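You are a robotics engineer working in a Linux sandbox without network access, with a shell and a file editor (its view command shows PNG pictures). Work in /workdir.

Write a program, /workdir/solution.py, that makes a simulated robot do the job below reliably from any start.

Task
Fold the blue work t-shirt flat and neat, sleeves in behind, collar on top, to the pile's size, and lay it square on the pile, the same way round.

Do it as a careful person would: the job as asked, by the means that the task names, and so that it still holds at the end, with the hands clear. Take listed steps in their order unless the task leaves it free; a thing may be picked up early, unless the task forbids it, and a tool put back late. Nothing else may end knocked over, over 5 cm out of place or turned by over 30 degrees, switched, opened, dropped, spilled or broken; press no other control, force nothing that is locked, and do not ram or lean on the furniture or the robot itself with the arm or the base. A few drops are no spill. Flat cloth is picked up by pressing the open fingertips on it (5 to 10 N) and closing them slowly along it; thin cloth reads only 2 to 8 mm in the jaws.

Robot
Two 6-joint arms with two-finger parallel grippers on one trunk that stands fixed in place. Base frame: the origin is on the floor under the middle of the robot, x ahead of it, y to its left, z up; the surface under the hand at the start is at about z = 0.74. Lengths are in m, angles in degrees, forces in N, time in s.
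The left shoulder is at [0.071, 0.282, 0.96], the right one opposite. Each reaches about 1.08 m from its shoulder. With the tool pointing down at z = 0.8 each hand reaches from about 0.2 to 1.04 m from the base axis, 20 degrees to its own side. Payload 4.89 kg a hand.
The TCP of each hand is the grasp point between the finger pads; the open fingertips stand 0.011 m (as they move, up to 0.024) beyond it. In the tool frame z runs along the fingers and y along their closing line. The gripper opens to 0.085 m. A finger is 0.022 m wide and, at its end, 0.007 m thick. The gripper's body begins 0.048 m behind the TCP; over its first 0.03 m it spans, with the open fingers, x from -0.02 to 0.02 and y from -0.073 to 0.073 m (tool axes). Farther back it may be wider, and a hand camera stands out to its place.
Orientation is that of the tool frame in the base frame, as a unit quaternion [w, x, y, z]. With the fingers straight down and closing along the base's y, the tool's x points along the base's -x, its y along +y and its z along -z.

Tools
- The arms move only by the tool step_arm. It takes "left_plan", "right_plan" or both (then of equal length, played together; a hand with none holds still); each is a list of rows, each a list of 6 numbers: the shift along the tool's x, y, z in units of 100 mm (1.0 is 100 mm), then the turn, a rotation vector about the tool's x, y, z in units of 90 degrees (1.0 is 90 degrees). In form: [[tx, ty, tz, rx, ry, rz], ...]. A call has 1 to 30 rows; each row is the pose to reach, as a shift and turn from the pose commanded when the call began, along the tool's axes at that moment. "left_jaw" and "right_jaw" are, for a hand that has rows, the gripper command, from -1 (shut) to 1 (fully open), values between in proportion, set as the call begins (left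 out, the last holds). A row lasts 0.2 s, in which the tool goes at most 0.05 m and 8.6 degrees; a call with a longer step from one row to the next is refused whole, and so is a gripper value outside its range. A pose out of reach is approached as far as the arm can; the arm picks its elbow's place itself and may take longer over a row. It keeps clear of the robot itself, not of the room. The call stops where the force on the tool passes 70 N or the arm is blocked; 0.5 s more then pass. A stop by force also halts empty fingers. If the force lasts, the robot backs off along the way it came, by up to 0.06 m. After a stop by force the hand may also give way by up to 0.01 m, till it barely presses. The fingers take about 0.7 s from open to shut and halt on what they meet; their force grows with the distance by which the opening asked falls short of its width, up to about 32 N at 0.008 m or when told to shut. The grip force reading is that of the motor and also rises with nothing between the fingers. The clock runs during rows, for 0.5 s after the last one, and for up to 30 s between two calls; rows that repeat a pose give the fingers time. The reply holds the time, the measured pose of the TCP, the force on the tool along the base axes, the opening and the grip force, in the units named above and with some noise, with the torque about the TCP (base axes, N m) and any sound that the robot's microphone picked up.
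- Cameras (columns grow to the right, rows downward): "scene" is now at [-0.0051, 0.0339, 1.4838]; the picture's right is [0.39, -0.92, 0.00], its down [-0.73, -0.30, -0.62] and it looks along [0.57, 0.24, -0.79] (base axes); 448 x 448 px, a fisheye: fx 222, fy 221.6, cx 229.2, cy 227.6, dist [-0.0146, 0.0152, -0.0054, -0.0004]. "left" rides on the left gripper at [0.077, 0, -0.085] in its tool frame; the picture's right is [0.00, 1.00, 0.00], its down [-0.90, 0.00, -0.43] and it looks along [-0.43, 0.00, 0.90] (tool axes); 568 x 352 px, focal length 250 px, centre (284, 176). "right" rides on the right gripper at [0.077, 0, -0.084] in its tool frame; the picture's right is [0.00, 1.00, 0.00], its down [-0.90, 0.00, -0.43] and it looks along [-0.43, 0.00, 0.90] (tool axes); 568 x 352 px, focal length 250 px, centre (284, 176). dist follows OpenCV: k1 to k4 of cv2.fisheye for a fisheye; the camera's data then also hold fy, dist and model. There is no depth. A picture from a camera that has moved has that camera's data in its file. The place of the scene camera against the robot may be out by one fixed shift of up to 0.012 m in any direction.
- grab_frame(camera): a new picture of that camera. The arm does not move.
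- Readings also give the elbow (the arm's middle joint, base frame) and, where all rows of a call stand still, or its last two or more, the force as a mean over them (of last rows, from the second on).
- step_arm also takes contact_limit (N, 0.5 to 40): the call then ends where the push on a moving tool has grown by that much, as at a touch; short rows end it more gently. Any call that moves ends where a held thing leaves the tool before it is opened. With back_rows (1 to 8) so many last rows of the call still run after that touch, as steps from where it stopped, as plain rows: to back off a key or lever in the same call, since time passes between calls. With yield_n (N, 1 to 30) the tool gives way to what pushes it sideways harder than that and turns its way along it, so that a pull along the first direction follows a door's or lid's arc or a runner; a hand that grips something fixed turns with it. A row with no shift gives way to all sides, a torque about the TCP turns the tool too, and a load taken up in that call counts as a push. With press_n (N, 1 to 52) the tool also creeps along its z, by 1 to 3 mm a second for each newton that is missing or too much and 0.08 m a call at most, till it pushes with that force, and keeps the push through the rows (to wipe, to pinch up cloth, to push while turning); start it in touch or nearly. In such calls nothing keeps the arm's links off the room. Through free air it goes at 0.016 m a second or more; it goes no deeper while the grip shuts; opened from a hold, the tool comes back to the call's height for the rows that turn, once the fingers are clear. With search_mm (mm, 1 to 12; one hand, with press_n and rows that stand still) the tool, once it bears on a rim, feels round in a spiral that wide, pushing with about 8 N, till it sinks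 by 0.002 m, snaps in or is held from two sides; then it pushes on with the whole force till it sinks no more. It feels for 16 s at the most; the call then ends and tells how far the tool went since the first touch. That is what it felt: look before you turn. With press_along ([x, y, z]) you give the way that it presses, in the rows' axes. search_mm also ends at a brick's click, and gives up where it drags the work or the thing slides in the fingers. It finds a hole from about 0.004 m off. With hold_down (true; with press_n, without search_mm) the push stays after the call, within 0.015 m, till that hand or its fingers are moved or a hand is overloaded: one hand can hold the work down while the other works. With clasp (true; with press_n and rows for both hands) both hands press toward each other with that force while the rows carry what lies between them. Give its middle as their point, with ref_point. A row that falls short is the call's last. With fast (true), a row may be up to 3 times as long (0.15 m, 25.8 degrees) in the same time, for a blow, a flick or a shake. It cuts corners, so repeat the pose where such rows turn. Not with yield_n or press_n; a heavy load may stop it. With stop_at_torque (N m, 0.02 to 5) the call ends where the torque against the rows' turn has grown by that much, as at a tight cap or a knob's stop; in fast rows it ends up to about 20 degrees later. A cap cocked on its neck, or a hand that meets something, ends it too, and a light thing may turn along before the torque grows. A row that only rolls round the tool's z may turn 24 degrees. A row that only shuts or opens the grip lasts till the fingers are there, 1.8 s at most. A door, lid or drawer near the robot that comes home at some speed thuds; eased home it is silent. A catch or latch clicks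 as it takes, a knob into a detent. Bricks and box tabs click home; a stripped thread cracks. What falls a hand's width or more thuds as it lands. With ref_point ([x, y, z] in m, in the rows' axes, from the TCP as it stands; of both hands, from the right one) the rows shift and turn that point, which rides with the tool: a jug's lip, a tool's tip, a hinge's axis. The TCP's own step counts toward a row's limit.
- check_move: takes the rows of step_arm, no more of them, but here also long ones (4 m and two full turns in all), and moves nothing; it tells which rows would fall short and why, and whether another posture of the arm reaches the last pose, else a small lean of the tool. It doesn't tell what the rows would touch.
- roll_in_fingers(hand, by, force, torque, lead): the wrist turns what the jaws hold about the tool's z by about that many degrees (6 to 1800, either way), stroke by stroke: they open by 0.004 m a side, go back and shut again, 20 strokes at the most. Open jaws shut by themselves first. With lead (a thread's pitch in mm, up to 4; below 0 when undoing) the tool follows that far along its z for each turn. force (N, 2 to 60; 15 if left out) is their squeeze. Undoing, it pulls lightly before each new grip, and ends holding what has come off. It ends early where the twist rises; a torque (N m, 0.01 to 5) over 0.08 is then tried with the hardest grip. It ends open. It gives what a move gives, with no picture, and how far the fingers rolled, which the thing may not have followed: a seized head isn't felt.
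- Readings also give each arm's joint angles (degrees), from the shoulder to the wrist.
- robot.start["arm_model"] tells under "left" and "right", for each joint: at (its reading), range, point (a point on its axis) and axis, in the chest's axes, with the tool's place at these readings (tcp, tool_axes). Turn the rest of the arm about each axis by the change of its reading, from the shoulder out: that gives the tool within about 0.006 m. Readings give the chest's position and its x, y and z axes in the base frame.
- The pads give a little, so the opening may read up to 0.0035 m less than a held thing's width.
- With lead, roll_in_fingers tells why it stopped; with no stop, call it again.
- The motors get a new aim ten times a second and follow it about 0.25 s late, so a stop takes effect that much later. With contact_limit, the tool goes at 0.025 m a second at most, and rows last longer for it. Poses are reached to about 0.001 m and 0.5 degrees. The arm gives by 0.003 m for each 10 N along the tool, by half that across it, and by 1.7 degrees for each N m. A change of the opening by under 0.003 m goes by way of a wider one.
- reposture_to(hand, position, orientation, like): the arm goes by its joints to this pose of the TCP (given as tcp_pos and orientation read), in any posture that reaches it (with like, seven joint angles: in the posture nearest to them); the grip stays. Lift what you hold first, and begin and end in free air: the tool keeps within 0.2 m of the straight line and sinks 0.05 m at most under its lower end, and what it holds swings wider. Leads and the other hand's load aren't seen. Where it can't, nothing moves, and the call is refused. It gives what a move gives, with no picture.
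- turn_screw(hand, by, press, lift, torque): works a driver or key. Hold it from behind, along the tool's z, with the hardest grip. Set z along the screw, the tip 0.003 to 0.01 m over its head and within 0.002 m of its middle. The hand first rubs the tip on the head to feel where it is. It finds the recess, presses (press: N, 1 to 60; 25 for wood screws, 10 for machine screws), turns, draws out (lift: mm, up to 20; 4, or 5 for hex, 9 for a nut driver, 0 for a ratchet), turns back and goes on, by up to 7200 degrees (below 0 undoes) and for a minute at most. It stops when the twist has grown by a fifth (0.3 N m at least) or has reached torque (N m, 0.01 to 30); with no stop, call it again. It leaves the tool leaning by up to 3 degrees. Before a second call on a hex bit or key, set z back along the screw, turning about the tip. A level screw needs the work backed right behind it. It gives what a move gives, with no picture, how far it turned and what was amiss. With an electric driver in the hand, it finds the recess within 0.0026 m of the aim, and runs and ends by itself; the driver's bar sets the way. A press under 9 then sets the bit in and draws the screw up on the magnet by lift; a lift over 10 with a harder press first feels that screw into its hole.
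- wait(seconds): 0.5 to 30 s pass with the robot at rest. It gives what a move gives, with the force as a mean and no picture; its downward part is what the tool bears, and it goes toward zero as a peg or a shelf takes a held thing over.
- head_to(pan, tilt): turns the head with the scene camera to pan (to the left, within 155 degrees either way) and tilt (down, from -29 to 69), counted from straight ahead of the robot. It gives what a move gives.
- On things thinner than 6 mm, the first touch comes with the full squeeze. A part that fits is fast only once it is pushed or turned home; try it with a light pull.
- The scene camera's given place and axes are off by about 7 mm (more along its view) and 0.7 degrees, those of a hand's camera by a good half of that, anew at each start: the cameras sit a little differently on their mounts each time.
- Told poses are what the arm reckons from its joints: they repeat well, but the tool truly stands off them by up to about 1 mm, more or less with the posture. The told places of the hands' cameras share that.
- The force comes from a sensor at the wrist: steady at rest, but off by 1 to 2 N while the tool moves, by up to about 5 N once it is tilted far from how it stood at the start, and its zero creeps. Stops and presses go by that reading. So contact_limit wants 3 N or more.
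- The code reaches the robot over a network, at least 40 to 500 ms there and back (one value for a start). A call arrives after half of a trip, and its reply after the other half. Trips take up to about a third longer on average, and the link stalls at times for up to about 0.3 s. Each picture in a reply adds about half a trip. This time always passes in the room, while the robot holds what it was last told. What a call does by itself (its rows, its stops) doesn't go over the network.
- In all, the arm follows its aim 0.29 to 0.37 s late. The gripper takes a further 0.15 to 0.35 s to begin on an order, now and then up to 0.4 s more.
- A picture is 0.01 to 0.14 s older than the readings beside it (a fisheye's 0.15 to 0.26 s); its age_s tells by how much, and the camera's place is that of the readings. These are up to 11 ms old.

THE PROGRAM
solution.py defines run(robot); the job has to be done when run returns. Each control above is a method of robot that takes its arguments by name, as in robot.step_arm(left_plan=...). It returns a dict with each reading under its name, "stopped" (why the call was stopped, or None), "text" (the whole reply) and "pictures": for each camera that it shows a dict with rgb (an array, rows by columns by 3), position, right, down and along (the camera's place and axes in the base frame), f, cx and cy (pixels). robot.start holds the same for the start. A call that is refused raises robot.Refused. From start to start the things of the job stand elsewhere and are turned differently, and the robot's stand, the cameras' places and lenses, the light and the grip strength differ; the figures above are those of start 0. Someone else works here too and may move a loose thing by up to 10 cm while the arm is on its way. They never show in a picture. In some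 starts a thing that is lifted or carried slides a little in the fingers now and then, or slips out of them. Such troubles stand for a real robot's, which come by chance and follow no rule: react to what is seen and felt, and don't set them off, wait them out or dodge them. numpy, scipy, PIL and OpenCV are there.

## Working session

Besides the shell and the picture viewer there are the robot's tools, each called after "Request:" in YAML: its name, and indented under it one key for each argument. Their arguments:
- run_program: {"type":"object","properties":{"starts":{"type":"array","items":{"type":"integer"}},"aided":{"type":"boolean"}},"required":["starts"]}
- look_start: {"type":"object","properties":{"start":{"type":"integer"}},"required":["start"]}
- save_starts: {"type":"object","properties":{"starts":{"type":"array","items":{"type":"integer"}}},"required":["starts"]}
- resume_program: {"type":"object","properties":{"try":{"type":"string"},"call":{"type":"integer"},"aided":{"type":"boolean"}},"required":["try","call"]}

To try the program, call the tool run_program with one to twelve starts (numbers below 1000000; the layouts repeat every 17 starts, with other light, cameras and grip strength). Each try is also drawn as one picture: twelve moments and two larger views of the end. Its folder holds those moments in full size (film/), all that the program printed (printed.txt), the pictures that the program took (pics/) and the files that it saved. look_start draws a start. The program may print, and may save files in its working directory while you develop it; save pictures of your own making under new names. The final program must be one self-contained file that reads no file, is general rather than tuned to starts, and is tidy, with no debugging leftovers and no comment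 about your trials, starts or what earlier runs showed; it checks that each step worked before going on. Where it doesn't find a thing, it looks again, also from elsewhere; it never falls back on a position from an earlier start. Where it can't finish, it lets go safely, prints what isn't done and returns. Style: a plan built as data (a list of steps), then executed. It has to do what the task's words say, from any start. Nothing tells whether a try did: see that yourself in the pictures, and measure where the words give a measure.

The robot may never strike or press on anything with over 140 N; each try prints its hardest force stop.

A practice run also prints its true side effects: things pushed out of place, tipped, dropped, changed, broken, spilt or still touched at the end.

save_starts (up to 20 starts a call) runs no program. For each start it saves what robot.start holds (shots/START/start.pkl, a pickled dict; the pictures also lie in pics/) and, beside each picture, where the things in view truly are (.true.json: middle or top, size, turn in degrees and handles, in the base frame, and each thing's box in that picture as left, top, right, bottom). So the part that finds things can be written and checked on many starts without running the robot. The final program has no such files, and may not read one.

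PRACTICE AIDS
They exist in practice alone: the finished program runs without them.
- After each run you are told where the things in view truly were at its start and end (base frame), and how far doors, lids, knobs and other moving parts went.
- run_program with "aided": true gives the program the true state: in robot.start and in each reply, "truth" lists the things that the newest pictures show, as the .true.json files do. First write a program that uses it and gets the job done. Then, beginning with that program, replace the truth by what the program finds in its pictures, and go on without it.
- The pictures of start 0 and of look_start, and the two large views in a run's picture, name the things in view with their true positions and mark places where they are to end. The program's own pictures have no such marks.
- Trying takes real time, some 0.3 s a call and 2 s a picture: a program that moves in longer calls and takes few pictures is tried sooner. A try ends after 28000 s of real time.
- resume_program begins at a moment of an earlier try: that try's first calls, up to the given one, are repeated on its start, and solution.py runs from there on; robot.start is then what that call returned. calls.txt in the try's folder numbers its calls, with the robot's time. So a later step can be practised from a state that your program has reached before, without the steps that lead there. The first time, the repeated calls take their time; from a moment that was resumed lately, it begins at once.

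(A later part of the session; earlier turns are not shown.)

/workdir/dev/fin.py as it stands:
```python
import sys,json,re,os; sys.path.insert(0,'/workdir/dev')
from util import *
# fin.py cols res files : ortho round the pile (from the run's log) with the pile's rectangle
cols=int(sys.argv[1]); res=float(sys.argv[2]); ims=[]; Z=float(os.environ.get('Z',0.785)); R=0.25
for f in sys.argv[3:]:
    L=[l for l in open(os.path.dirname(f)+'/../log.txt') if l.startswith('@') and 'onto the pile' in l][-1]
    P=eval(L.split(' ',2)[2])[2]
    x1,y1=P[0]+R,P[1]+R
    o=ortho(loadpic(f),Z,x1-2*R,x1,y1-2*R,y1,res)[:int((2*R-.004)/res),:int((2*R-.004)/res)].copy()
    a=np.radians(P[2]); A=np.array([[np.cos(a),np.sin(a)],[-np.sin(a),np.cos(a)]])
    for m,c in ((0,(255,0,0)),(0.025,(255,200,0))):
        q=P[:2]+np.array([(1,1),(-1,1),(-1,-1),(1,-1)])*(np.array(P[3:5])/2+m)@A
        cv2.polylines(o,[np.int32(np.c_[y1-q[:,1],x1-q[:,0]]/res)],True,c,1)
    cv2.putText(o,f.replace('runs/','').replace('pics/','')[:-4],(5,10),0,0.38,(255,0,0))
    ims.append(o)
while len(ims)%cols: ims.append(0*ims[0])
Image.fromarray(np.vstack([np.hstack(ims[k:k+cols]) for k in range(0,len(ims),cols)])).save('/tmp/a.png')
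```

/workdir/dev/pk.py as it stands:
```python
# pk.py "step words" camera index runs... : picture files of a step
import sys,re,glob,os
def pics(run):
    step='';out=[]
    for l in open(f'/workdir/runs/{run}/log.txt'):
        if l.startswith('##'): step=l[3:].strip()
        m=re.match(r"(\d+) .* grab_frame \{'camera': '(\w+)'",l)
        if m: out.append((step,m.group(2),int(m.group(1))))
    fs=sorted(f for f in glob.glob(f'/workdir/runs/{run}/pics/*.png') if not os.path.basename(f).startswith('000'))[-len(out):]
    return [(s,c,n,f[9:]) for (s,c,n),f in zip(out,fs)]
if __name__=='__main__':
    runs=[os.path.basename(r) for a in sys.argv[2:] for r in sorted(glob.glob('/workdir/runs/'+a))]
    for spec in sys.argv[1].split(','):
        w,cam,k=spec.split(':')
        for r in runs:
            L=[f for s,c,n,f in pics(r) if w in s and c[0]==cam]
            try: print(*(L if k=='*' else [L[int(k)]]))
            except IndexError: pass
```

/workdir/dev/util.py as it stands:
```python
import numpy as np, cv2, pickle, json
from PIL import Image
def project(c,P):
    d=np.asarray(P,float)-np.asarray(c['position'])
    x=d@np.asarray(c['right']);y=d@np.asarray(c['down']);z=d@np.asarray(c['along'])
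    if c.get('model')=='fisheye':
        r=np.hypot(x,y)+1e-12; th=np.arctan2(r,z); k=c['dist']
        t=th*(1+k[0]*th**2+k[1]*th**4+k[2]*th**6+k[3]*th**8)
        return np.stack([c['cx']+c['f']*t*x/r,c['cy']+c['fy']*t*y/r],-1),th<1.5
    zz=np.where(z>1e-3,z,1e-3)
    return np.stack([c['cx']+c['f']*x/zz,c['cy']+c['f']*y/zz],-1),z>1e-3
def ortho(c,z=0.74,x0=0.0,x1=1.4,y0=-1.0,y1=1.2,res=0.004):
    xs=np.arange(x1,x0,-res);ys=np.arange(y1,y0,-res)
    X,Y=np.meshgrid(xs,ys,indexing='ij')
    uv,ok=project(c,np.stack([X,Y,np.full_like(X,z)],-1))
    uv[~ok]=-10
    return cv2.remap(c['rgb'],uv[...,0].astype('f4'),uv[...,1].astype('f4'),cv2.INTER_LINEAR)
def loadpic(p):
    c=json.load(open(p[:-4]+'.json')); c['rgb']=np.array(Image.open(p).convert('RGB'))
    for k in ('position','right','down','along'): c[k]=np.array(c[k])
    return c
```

```bash
cd /workdir; rm -f /tmp/a.png; Z=0.795 python3 dev/fin.py 3 0.001 $(python3 dev/pk.py "check the folded:r:0" "023_*"); for r in runs/023_*; do echo $r $(grep -A3 "## check the folded" $r/log.txt | grep taken | sed 's/.*taken//; s/, /,/g; s/0\././g'); done
```

```text
runs/023_start34 ([[.777,-.237,.783],[.808,-.278,.781],[.789,-.267,.792],[.758,-.217,.79]],[.924,-.223,.788],.29,.836,[[.931,-.343,.793],[.811,-.118,.782],[.53,-.251,.811],[.634,-.47,.782]])
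runs/023_start36
runs/023_start38 ([[.8,-.233,.781],[.814,-.283,.783],[.805,-.33,.789],[.756,-.195,.8]],[.929,-.21,.787],.28,.836,[[.924,-.351,.796],[.825,-.126,.794],[.542,-.252,.802],[.638,-.467,.789]])
runs/023_start39
runs/023_start42 ([[.842,-.236,.786],[.813,-.314,.783],[.795,-.305,.797],[.811,-.199,.803]],[.919,-.267,.797],.29,.83,[[.881,-.417,.786],[.867,-.146,.782],[.548,-.167,.792],[.589,-.394,.789]])
runs/023_start44 ([[.607,-.213,.791],[.578,-.314,.782],[.577,-.293,.795],[.578,-.25,.793]],[.679,-.302,.806],.3,.824,[[.654,-.184,.785],[.336,-.168,.788],[.308,-.407,.78],[.641,-.427,.789]])
runs/023_start45 ([[.718,-.207,.787],[.701,-.303,.785],[.686,-.29,.791],[.659,-.257,.804]],[.797,-.289,.78],.31,.826,[[.756,-.411,.787],[.746,-.15,.782],[.433,-.15,.794],[.456,-.439,.78]])
runs/023_start49 ([[.524,-.261,.782],[.555,-.371,.791],[.549,-.338,.79],[.537,-.285,.796]],[.667,-.28,.781],.28,.83,[[.674,-.411,.789],[.594,-.197,.787],[.306,-.293,.794],[.363,-.544,.79]])
```

View /tmp/a.png

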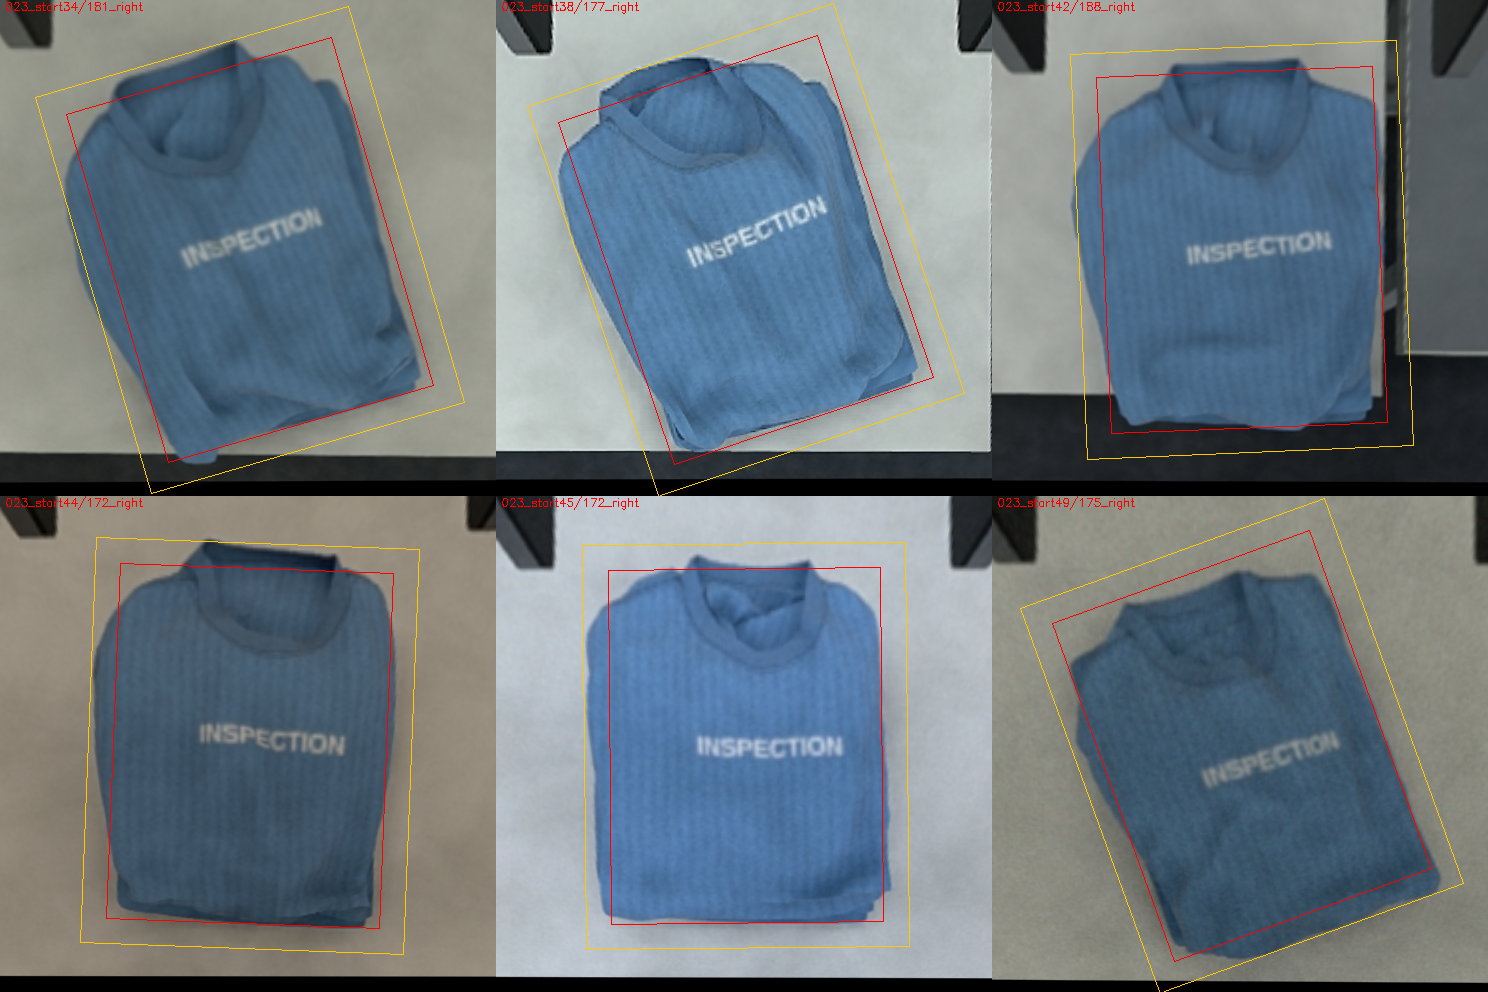

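```bash
cd /workdir; ls dev; wc -l dev/*.py
```

```text
base.py
core.py
crop.py
dbg.py
e1.py
e10.py
e11.py
e2.py
e3.py
e4.py
e5.py
e6.py
e7.py
e8.py
e9.py
ed.py
fin.py
find.py
hangz.py
job.py
job_old.py
last.sh
lay.py
layouts.json
lg.sh
m10.py
m11.py
mk.sh
mock.py
mont.py
off.py
pk.py
pre.py
ten.py
top.py
util.py
var.py
var_old.py
vis.py
xp.py
    69 dev/base.py
   276 dev/core.py
    12 dev/crop.py
    22 dev/dbg.py
    20 dev/e1.py
   122 dev/e10.py
    22 dev/e11.py
    19 dev/e2.py
    34 dev/e3.py
    30 dev/e4.py
    41 dev/e5.py
    33 dev/e6.py
    19 dev/e7.py
    19 dev/e8.py
    13 dev/e9.py
    12 dev/ed.py
    17 dev/fin.py
   143 dev/find.py
     9 dev/hangz.py
   470 dev/job.py
   413 dev/job_old.py
     3 dev/lay.py
    25 dev/m10.py
    68 dev/m11.py
    28 dev/mock.py
    15 dev/mont.py
    32 dev/off.py
    18 dev/pk.py
    28 dev/pre.py
    11 dev/ten.py
    18 dev/top.py
    21 dev/util.py
     2 dev/var.py
    18 dev/var_old.py
    93 dev/vis.py
   114 dev/xp.py
  2309 total
```

```bash
cd /workdir; cat dev/job.py
```

```text
# ---------------------------------------------------------------- skills
SHIRT_LENGTH = 0.66
SHIRT_WIDTH = 0.47
SLEEVE_SPAN = 0.67
LOW = 0.035


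class Job:
    """What is known about the work, and the skills that the steps share."""

    def __init__(self, robot):
        self.robot, self.arms = robot, Arms(robot)
        self.table = self.pile = self.rim = self.view = None
        self.pile_top = TABLE_Z + 0.04
        self.pile_shift, self.pile_turn = np.zeros(2), 0.0
        self.holding = set()
        self.doubted = np.zeros(2)
        self.first_corner = (-1, -0.2)

    def picture(self, camera, z=TABLE_Z + 0.005):
        balls = [ball for hand in HANDS if hand != camera for ball in zip(*arm_shape(hand, self.arms.aim[hand])[:2])]
        self.view = View([self.robot.grab_frame(camera=camera)["pictures"][camera]],
                         (self.table.near - 0.06, self.table.right), (self.table.far + 0.03, self.table.left + 0.03),
                         z, balls)
        return self.view

    def look(self, hand, xy, height=0.5, z=TABLE_Z + 0.005):
        """A view round xy from this hand's camera; the other hand steps aside if it is free."""
        place = np.asarray(xy) - [0.16 * height, 0]
        excess = max(np.linalg.norm(place - arm_base(hand)[:2]) - (0.9 - 0.55 * height), 0)
        out = outward(hand, place)
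        ways = {hand: pose(place - excess * out, TABLE_Z + height, 0, np.degrees(np.arctan2(excess, height)) * out)}
        if OTHER[hand] not in self.holding:
            ways[OTHER[hand]] = rest_pose(OTHER[hand])
        self.arms.go({h: [p] for h, p in ways.items()}, 0.6, {hand: FULL_OPEN}, rest=1, fast=True)
        return self.picture(hand, z)

    def shirt(self):
        """The shirt's outline in the newest view."""
        blobs = self.view.blobs(self.view.cloth & ~self.view.area(self.pile.corners(0.03)), 0.012)
        if not blobs:
            raise Missed("the shirt is not in view")
        return self.view.outline(blobs[0])

    def look_at_pile(self):
        return self.look("right", self.pile.origin, 0.5, self.pile_top - 0.016)

    def track_pile(self):
        """Finds the pile again near the place where it is expected."""
        self.pile, misfit = find_again(self.look_at_pile(), self.pile, self.rim)
        self.robot.note("PILE", self.pile.origin, self.pile.angle, misfit)  #DEV
        if misfit > 0.011:
            raise Missed("the pile is not where it was")

    def pile_edge(self):
        return self.pile.corners()[:, 1].max()

    def lane(self):
        """The y of the free stretch of table where the shirt is spread."""
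        return min((self.pile_edge() + self.table.left) / 2, self.pile_edge() + 0.4)

    def descend(self, grasps, opening):
        """Sets the open fingertips just over the cloth, if that still lies as it was seen."""
        arms, seen = self.arms, self.view
        over = {hand: p + np.r_[-0.1 * axes_of(p)[:, 2], 0, 0, 0] for hand, p in grasps.items()}
        arms.go({hand: [p] for hand, p in over.items()}, 0.55, dict.fromkeys(grasps, opening), fast=True)
        hand = min(grasps)
        spot, now = grasps[hand][:2], self.picture(hand, seen.z)
        near = now.seen & seen.seen & (np.linalg.norm(now.xy - spot, axis=-1) < 0.08) & (self.table.inside(now.xy) > 0.04)
        changed = ndimage.binary_erosion(near & (now.cloth != seen.cloth), iterations=5).any()
        if changed and np.linalg.norm(spot - self.doubted) > 0.015:
            self.doubted = spot
            raise Missed("the shirt has moved")
        arms.go({hand: [moved(p, z=p[2] + 0.015)] for hand, p in grasps.items()}, rest=2)

    def pinch(self, spots, opening=0.035, strict=3.0, turn=0.0, surface=TABLE_Z):
        """Presses the open fingertips on the cloth at each hand's (place, closing direction) and shuts them."""
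        arms = self.arms
        grasps, cost = choose_grasps(self.table, spots, surface + tip_reach(opening) + 0.002, arms.aim, strict, turn)
        if not np.isfinite(cost):
            raise Trouble("the cloth lies out of reach")
        self.descend(grasps, opening)
        idle = {hand: arms.force(hand)[2] for hand in grasps}
        for _ in range(6):
            arms.go({hand: [p] for hand, p in grasps.items()}, 0.04)
            pushes = {hand: arms.force(hand)[2] - idle[hand] for hand in grasps}
            if all(4 < push < 11 for push in pushes.values()):
                break
            for hand, push in pushes.items():
                grasps[hand][2] += np.clip(0.0003 * (push - 7), -0.002, 0.006)
        arms.grip(grasps, 0, press_n=7.0)
        self.holding |= set(grasps)
        if min(arms.width(hand) for hand in grasps) < 0.001:
            self.release(grasps)
            raise Missed("the fingers shut on nothing")

    def release(self, hands, opening=0.04):
        self.arms.grip(hands, opening)
        self.holding = self.holding - set(hands)
        self.arms.go({hand: [moved(self.arms.aim[hand], z=self.arms.aim[hand][2] + 0.08)] for hand in hands})

    def held_line(self):
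        """The middle between the hands, the heading square to their line, and their distance."""
        left, right = (self.arms.aim[hand][:2] for hand in HANDS)
        return (left + right) / 2, wrap(heading(left - right) - 90), np.linalg.norm(left - right)

    def carry(self, stops, lean=(0.0, 0.0), **options):
        """Both hands carry the cloth between them through stops of (middle, heading, distance, height)."""
        before = self.held_line()[1]
        self.arms.go({hand: [pose(Frame(middle, angle).at(0, SIDE[hand] * width / 2), TABLE_Z + height,
                                  self.arms.aim[hand][3] + angle - before, lean)
                             for middle, angle, width, height in stops] for hand in HANDS}, **options)
        if min(self.arms.width(hand) for hand in HANDS) < 0.0005:
            raise Trouble("the cloth slipped from the fingers")

    def tighten(self, pull, most):
        """Parts the hands till the cloth between them pulls so much harder, but by so far at most."""
        arms = self.arms
        apart = np.r_[direction(self.held_line()[1] + 90), 0, 0, 0, 0]
        slack = None
        for _ in range(20):
            tension, width = (arms.force("right") - arms.force("left")) @ apart[:3] / 2, self.held_line()[2]
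            slack = min(tension, 1.0) if slack is None else slack
            if tension - slack > pull or width > most - 0.004:
                break
            step = min(0.008 + 0.012 * (slack + pull - tension), 0.05, most - width)
            arms.go({hand: [arms.aim[hand] + SIDE[hand] * step / 2 * apart] for hand in HANDS})
        return self.held_line()[2]


def rest_pose(hand):
    return pose((0.45, 0.45 * SIDE[hand]), TABLE_Z + 0.4)


def farthest_x(y, width, reach):
    """How far ahead both hands get when they stand so far apart round y."""
    return min(arm_base(hand)[0] + np.sqrt(reach ** 2 - (y + SIDE[hand] * width / 2 - arm_base(hand)[1]) ** 2)
               for hand in HANDS)


# ---------------------------------------------------------------- the pile
def survey(job):
    arms = job.arms
    over = job.held_line()[0]
    for pan in (0, -25, 25):
        job.robot.head_to(pan=pan + heading(over), tilt=48)
        job.table = arms.table = find_table(job.robot.grab_frame(camera="scene")["pictures"]["scene"], over)
        job.pile = find_pile(job.picture("scene", job.pile_top)) or find_pile(job.picture("right", job.pile_top))
        for _ in range(3):
            if job.pile is not None:
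                expected, job.pile = job.pile, find_pile(job.look_at_pile())
                if job.pile is not None and np.linalg.norm(job.pile.origin - expected.origin) < 0.06:
                    job.rim = find_rim(job.view, job.pile)
                    return
    raise Missed("the pile is not in view")


def check_near_edge(job):
    view = job.look("left", (max(job.table.near + 0.08, 0.45), job.lane()), 0.45, TABLE_Z)
    job.table.near = find_near_edge(view, job.table)


def first_fold_x(table):
    return max(table.near + 0.285, 0.74)


def handy_shift(table, pile):
    """The least shift and turn of the pile that bring it, and the work beside it, within reach of the two hands."""
    shifts = np.stack(np.meshgrid(*[np.arange(-0.32, 0.321, 0.01)] * 2), -1).reshape(-1, 2) @ pile.axes
    turns = np.array([0, 5, 10, 15, 20])
    turned = [Frame(pile.origin, pile.angle + turn, pile.size) for turn in turns]
    corners = np.array([frame.corners() + shifts[:, None] for frame in turned])
    over_collar = np.array([frame.at(pile.size[0] / 2 - 0.03, 0.08) + shifts for frame in turned])
    edge = corners[..., 1].max(-1)
    cross_fold = np.dstack([np.full(edge.shape, first_fold_x(table) - 0.055), edge + 0.325])
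    lacks = [np.linalg.norm(over_collar - arm_base("left")[:2], axis=-1) - 1.0,
             np.linalg.norm(cross_fold - arm_base("right")[:2], axis=-1) - 0.93,
             0.46 - np.linalg.norm(corners.mean(2) - arm_base("right")[:2], axis=-1),
             0.8 - (table.left - edge), -0.01 - table.inside(corners).min(-1)]
    costs = 300 * np.sum(np.maximum(lacks, 0) ** 2, 0) + np.abs(shifts @ pile.axes.T).sum(1) + 0.015 * turns[:, None]
    turn, shift = np.unravel_index(costs.argmin(), costs.shape)
    return shifts[shift], turns[turn]


def note_pile_move(job, shift):
    """Adds up how far the pile has been moved, after a move that was meant to shift it by so much."""
    before, job.pile = job.pile, Frame(job.pile.origin + shift, job.pile.angle, job.pile.size)
    try:
        job.track_pile()
    finally:
        job.pile_shift += job.pile.origin - before.origin
        job.pile_turn += job.pile.angle - before.angle


def slide_pile(job, shift, turn):
    """Draws the pile along with the open fingertips pressed lightly on its top."""
    arms, middle = job.arms, job.pile.origin
    arms.go({"right": [pose(middle, job.pile_top + 0.05)]}, 0.5, fast=True)
    way_down = [pose(middle, z) for z in np.arange(job.pile_top + 0.05, TABLE_Z + 0.02, -0.003)]
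    if not arms.play({"right": way_down}, contact_limit=4):
        raise Missed("the pile is not under the hand")
    arms.play({"right": [moved(arms.aim["right"], middle + shift * part, turn=turn * part)
                         for part in np.linspace(-0.2, 1, 24).clip(0)]}, press_n=8.0)
    arms.go({"right": [moved(arms.aim["right"], z=job.pile_top + 0.06)]})
    note_pile_move(job, shift)


def make_room(job):
    if np.linalg.norm(handy_shift(job.table, job.pile)[0]) > 0.025:
        job.track_pile()
        slide_pile(job, *handy_shift(job.table, job.pile))


def push_pile(job, axis, shift, turn):
    """Pushes the pile along one of its axes with the open fingertips, low on its side, and steers it round."""
    def at_side(part, gap, height):
        way = np.sign(shift) * direction(pile.angle + 90 * axis + turn * part)
        place = pile.origin + shift * part * pile.axes[axis] - way * (pile.size[axis] / 2 + 0.013 + gap)
        return pose(place, TABLE_Z + height, wrap(pile.angle + 90 * axis, 180) + turn * part, 15 * way)

    pile = job.pile
    job.arms.go({"right": [at_side(0, 0.045, 0.15), at_side(0, 0.04, 0.02)]})
    job.arms.go({"right": [at_side(0, 0, 0.02), at_side(1, 0, 0.02)]}, 0.08)
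    job.arms.go({"right": [at_side(1, 0.04, 0.02)]})
    job.arms.go({"right": [at_side(1, 0.04, 0.15)]})
    note_pile_move(job, shift * pile.axes[axis])


def restore_pile(job):
    for _ in range(4):
        way = -job.pile_shift @ job.pile.axes.T
        axis = np.abs(way).argmax()
        if abs(way[axis]) < 0.02:
            return
        job.rim = find_rim(job.look_at_pile(), job.pile)
        push_pile(job, axis, way[axis], np.clip(-job.pile_turn, *80 * abs(way[axis]) * np.array([-1, 1])))
    raise Trouble("the pile is not back in its place")


# ---------------------------------------------------------------- opening the shirt out
def take_corner(job):
    job.picture("scene")
    job.look("left", find_tip(job.shirt(), job.first_corner).at(0.04), 0.35)
    tip = find_tip(job.shirt(), job.first_corner, 1.0)
    job.pinch({"left": (tip.at(0.010), tip.angle + 90)}, 0.035, 1.0)


def hang(job):
    """Lifts the shirt by the left hand's corner and shakes it loose."""
    held = job.arms.aim["left"]
    over = (np.clip(job.table.near + 0.2, 0.55, 0.7), job.lane() - 0.1)
    job.arms.go({"left": [pose(held, max(held[2], TABLE_Z + 0.3), held[3]), pose(over, TABLE_Z + 0.84, held[3])],
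                 "right": [rest_pose("right")] * 2})
    job.robot.grab_frame(camera="scene")  #DEV
    top = job.arms.aim["left"]
    if job.arms.play({"left": [moved(top, z=top[2] - 0.14), top] * 4 + [top]}, fast=True):
        raise Trouble("the cloth slipped from the fingers")
    job.robot.grab_frame(camera="scene")  #DEV


def take_lowest(job):
    """Trails the hanging shirt over the table; the right hand pinches the tip that hung lowest."""
    held, y = job.arms.aim["left"], job.lane()
    job.arms.go({"left": [pose((held[0], y + across), TABLE_Z + height, held[3])
                          for across, height in ((-0.2, 0.84), (-0.1, 0.74), (0.25, 0.41))],
                 "right": [rest_pose("right")] * 3})
    job.look("right", job.arms.aim["left"][:2] - [0, 0.47], 0.33)
    tip = find_tip(job.shirt(), (0, -1))
    job.pinch({"right": (tip.at(0.016), tip.angle + 90)}, 0.04, 0.3)


def spread(job, pull, most):
    """Pulls the cloth taut between the hands and draws it over the table, away from the robot."""
    y, width = job.lane(), np.clip(job.held_line()[2], 0.4, 0.6)
    first = max(job.table.near + 0.04, 0.38)
    job.carry([((first + 0.1, y), 0, width, 0.45), ((first, y), 0, width, 0.6)], rest=2)
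    width = job.tighten(pull, most)
    last = min(first + 0.56, job.table.far - 0.11, farthest_x(y, width, 1.0))
    job.carry([((last, y), 0, width, max(0.6 - (last - first), 0.06)), ((last, y), 0, width, 0.05)])
    return width


def spread_diagonal(job):
    if "right" in job.holding:
        job.release(["right"], 0.05)
    if job.arms.aim["left"][2] < TABLE_Z + 0.8:
        hang(job)
    take_lowest(job)
    if spread(job, 5.0, 0.75) < 0.735:
        raise Missed("the hands do not hold a hem corner and the opposite sleeve")


def spread_by_sleeves(job):
    """The hand at the hem corner changes to the free sleeve, which trails on its side of the diagonal."""
    job.picture("scene")
    hand = "left" if find_tip(job.shirt(), (-1, 0)).origin[1] > job.held_line()[0][1] else "right"
    for aside in (0.45, -0.6):
        toward = (-1, aside * SIDE[hand])
        job.release([hand], 0.05)
        job.look(hand, find_tip(job.shirt(), toward).at(0.04), 0.33)
        tip = find_tip(job.shirt(), toward)
        job.pinch({hand: (tip.at(0.016), tip.angle + 90)}, 0.04, 0.3)
        spread(job, 3.0, SLEEVE_SPAN + 0.02)
        job.picture("scene")
        if find_hem(job.shirt())[1] < 0.012:
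            return job.release(HANDS)
    raise Trouble("the hem does not come to lie open")


def take_hem(job):
    job.look("left", (max(job.table.near + 0.18, 0.52), job.lane()), 0.45)
    hem, misfit, width = find_hem(job.shirt())
    if misfit > 0.012:
        raise Trouble("the hem does not lie open")
    job.pinch({hand: (hem.at(hem.extent(job.shirt(), 0, across)[0] + 0.016, across), hem.angle + 90)
               for hand, across in (("left", width / 2 - 0.024), ("right", 0.024 - width / 2))})


def lay_face_up(job):
    width = job.held_line()[2] + 0.025
    y = max(job.pile_edge() + 0.08, -0.1) + width / 2
    first = min(job.table.far - 0.14, farthest_x(y, width, 0.925))
    last = max(first - SHIRT_LENGTH, 0.32)
    top = SHIRT_LENGTH + 0.06
    job.carry([((job.held_line()[0][0] + 0.08, y), 0, width, 0.25), ((first, y), 0, width, top)], rest=3)
    job.carry([((last, y), 0, width, top - (first - last) - 0.02)])
    job.release(["left"])
    job.arms.go({"right": [np.r_[job.arms.aim["right"][:4], 0, 35]]})


# ---------------------------------------------------------------- folding
def strip_width(job):
    """The folded sides give a little on the way to the pile, so they are folded this narrow."""
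    return job.pile.size[1] - V['narrow']


def take_shoulder(job):
    hem = job.arms.aim["right"]
    view = job.look("left", (hem[0] + 0.45, hem[1] + 0.15), 0.45)
    lettering = printed(view) & view.area(job.shirt())
    if lettering.sum() < 40:
        raise Trouble("the shirt does not lie face up")
    neck, misfit = match(job.shirt(), neck_pattern(0.18), 0, view.xy[lettering].mean(0) + [0.18, 0])
    job.robot.note("NECK", neck.origin, neck.angle, misfit)  #DEV
    if misfit > 0.012:
        raise Trouble("the collar does not lie open")
    across = 0.011 - strip_width(job) / 2
    spot = neck.at(neck.extent(job.shirt(), 0, across)[1] - 0.02, across)
    job.pinch({"left": (spot, heading(spot - hem[:2]) + 90)}, turn=90)


def lay_sideways(job):
    """The hands hold one fold line; laid down sideways, the shirt comes to lie on that side's sleeve."""
    def stop(x, width, height):
        return (x, hem_y + width / 2), 0, width, height

    middle, angle, _ = job.held_line()
    loose, top = SHIRT_LENGTH - 0.065, (SLEEVE_SPAN + strip_width(job)) / 2 + 0.02
    end, hem_y = first_fold_x(job.table), max(job.pile_edge() + 0.05, -0.25)
    job.carry([((middle + stop(0.45, loose, 0)[0]) / 2, angle * 0.8, loose, 0.3), stop(0.42, loose, top)], rest=3)
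    taut = job.tighten(V['pull'], SHIRT_LENGTH + 0.01)
    job.carry([stop(max(end - top + 0.03, 0.28), taut, top)], rest=2)
    job.carry([stop(end - 0.04, taut, 0.05), stop(end, taut, LOW)])
    job.robot.grab_frame(camera="scene")  #DEV
    job.carry([stop(end, loose, LOW)])


def move_in_on_hem(job):
    if "right" in job.holding:
        job.release(["right"])
    corner = job.arms.aim["left"][:2] - [0, SHIRT_LENGTH - 0.065]
    job.look("right", corner - [0.06, -0.05], 0.25)
    across = (SHIRT_WIDTH - strip_width(job)) / 2 - 0.013
    line = Frame(corner, heading((across, SHIRT_LENGTH)))
    job.pinch({"right": (line.at(line.extent(job.shirt(), 0, across)[0] + 0.016, across), line.angle + 90)})


def fold_first_side(job):
    lay_sideways(job)
    job.release(HANDS)


def strip_frame(job):
    """Looks at the shirt as it lies sideways. The frame runs along the folded far edge, from the collar's tips."""
    job.look("left", (first_fold_x(job.table) - 0.15, job.lane()), 0.52, TABLE_Z + 0.008)
    outline = job.shirt()
    frame = Frame(outline.mean(0), 90)
    ends = np.percentile(frame.local(outline)[:, 0], [0, 100]) + [0.08, -0.12]
    along = np.linspace(*ends, 20)
    slope, offset = np.polyfit(along, [frame.extent(outline, 1, at)[0] for at in along], 1)
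    frame = Frame(frame.at(0, offset), 90 + np.degrees(np.arctan(slope)))
    return Frame(frame.at(frame.local(outline)[:, 0].max()), frame.angle), outline


def take_second_side(job):
    strip, outline = strip_frame(job)
    across = strip_width(job) - 0.005
    hem, shoulder = strip.extent(outline, 0, across) + [0.016, -0.02]
    job.pinch({"left": (strip.at(shoulder, across), strip.angle + 90), "right": (strip.at(hem, across), strip.angle + 90)})


def fold_second_side(job):
    middle, angle, span = job.held_line()
    line = Frame(middle, angle)
    job.carry([(line.at(0.015), angle, span, 0.06)], rest=2)
    width = job.tighten(V['pull'], SHIRT_LENGTH)
    for stops, rest in (((0.095, 0.19), (0.18, 0.235)), 2), (((0.03, 0.055), (0.003, LOW)), 0):
        job.carry([(line.at(shift), angle, width, height) for shift, height in stops], speed=0.2, rest=rest)
        job.robot.grab_frame(camera="scene")  #DEV
    job.carry([(line.at(0.003), angle, span + 0.01, LOW)])
    job.release(HANDS)


def take_cross_fold(job):
    """Pinches deep, through the body and the folded sides behind it, so that these stay in while the shirt hangs."""
    job.track_pile()
    strip, outline = strip_frame(job)
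    along = -job.pile.size[0] - 0.008
    far, near = strip.extent(outline, 1, along) + [V['ins'], -V['ins']]
    job.pinch({"left": (strip.at(along, near), strip.angle), "right": (strip.at(along, far), strip.angle)},
              V['xo'], turn=-90)


def lay_on_pile(job):
    """Both halves hang from the cross fold; drawn over the pile from its collar end, the hem half goes underneath."""
    middle, angle, width = job.held_line()
    pile, base, width = job.pile, job.pile_top - TABLE_Z, width + V['add']
    half, top = pile.size[0] / 2, base + pile.size[0] + 0.02
    job.carry([(middle, angle, width, 0.12), ((min(middle[0], 0.68) - 0.02, middle[1]), angle, width, top)])
    job.robot.grab_frame(camera="scene")  #DEV
    job.carry([(pile.at(half - 0.03), pile.angle, width, top)], speed=0.2, rest=3)
    job.robot.grab_frame(camera="scene")  #DEV
    lean = V['lean'] * pile.axes[0]
    job.carry([(pile.at(V['end'] + 0.03 - half), pile.angle, width, base + 0.07),
               (pile.at(V['end'] - half), pile.angle, width, base + LOW)], lean, speed=0.2)
    job.robot.grab_frame(camera="scene")  #DEV
    job.arms.grip(HANDS, 0.04)
    job.holding = set()
    job.arms.go({hand: [p + np.r_[-0.08 * axes_of(p)[:, 2], 0, 0, 0]] for hand, p in job.arms.aim.items()}, 0.1)
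    job.arms.go({hand: [moved(p, z=p[2] + 0.08)] for hand, p in job.arms.aim.items()})


def inspect(job):
    job.look("right", job.pile.origin, 0.45, job.pile_top + 0.01)
    job.robot.grab_frame(camera="scene")  #DEV


PLAN = [
    ("find the table and the pile", survey),
    ("look at the table's near edge", check_near_edge),
    ("pinch a corner of the shirt", take_corner),
    ("let the shirt hang out", hang),
    ("bring the pile within reach of both hands", make_room),
    ("spread the shirt by its diagonal", spread_diagonal),
    ("spread the shirt by its sleeves", spread_by_sleeves),
    ("pinch the hem", take_hem),
    ("lay the shirt out face up", lay_face_up),
    ("pinch the shoulder on the first fold line", take_shoulder),
    ("turn the shirt sideways", lay_sideways),
    ("pinch the hem on the first fold line", move_in_on_hem),
    ("fold the first side in behind", fold_first_side),
    ("pinch the second fold line", take_second_side),
    ("fold the second side in behind", fold_second_side),
    ("pinch the cross fold", take_cross_fold),
    ("fold the shirt onto the pile", lay_on_pile),
    ("check the folded shirt", inspect),
    ("push the pile back to its place", restore_pile),
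]
```

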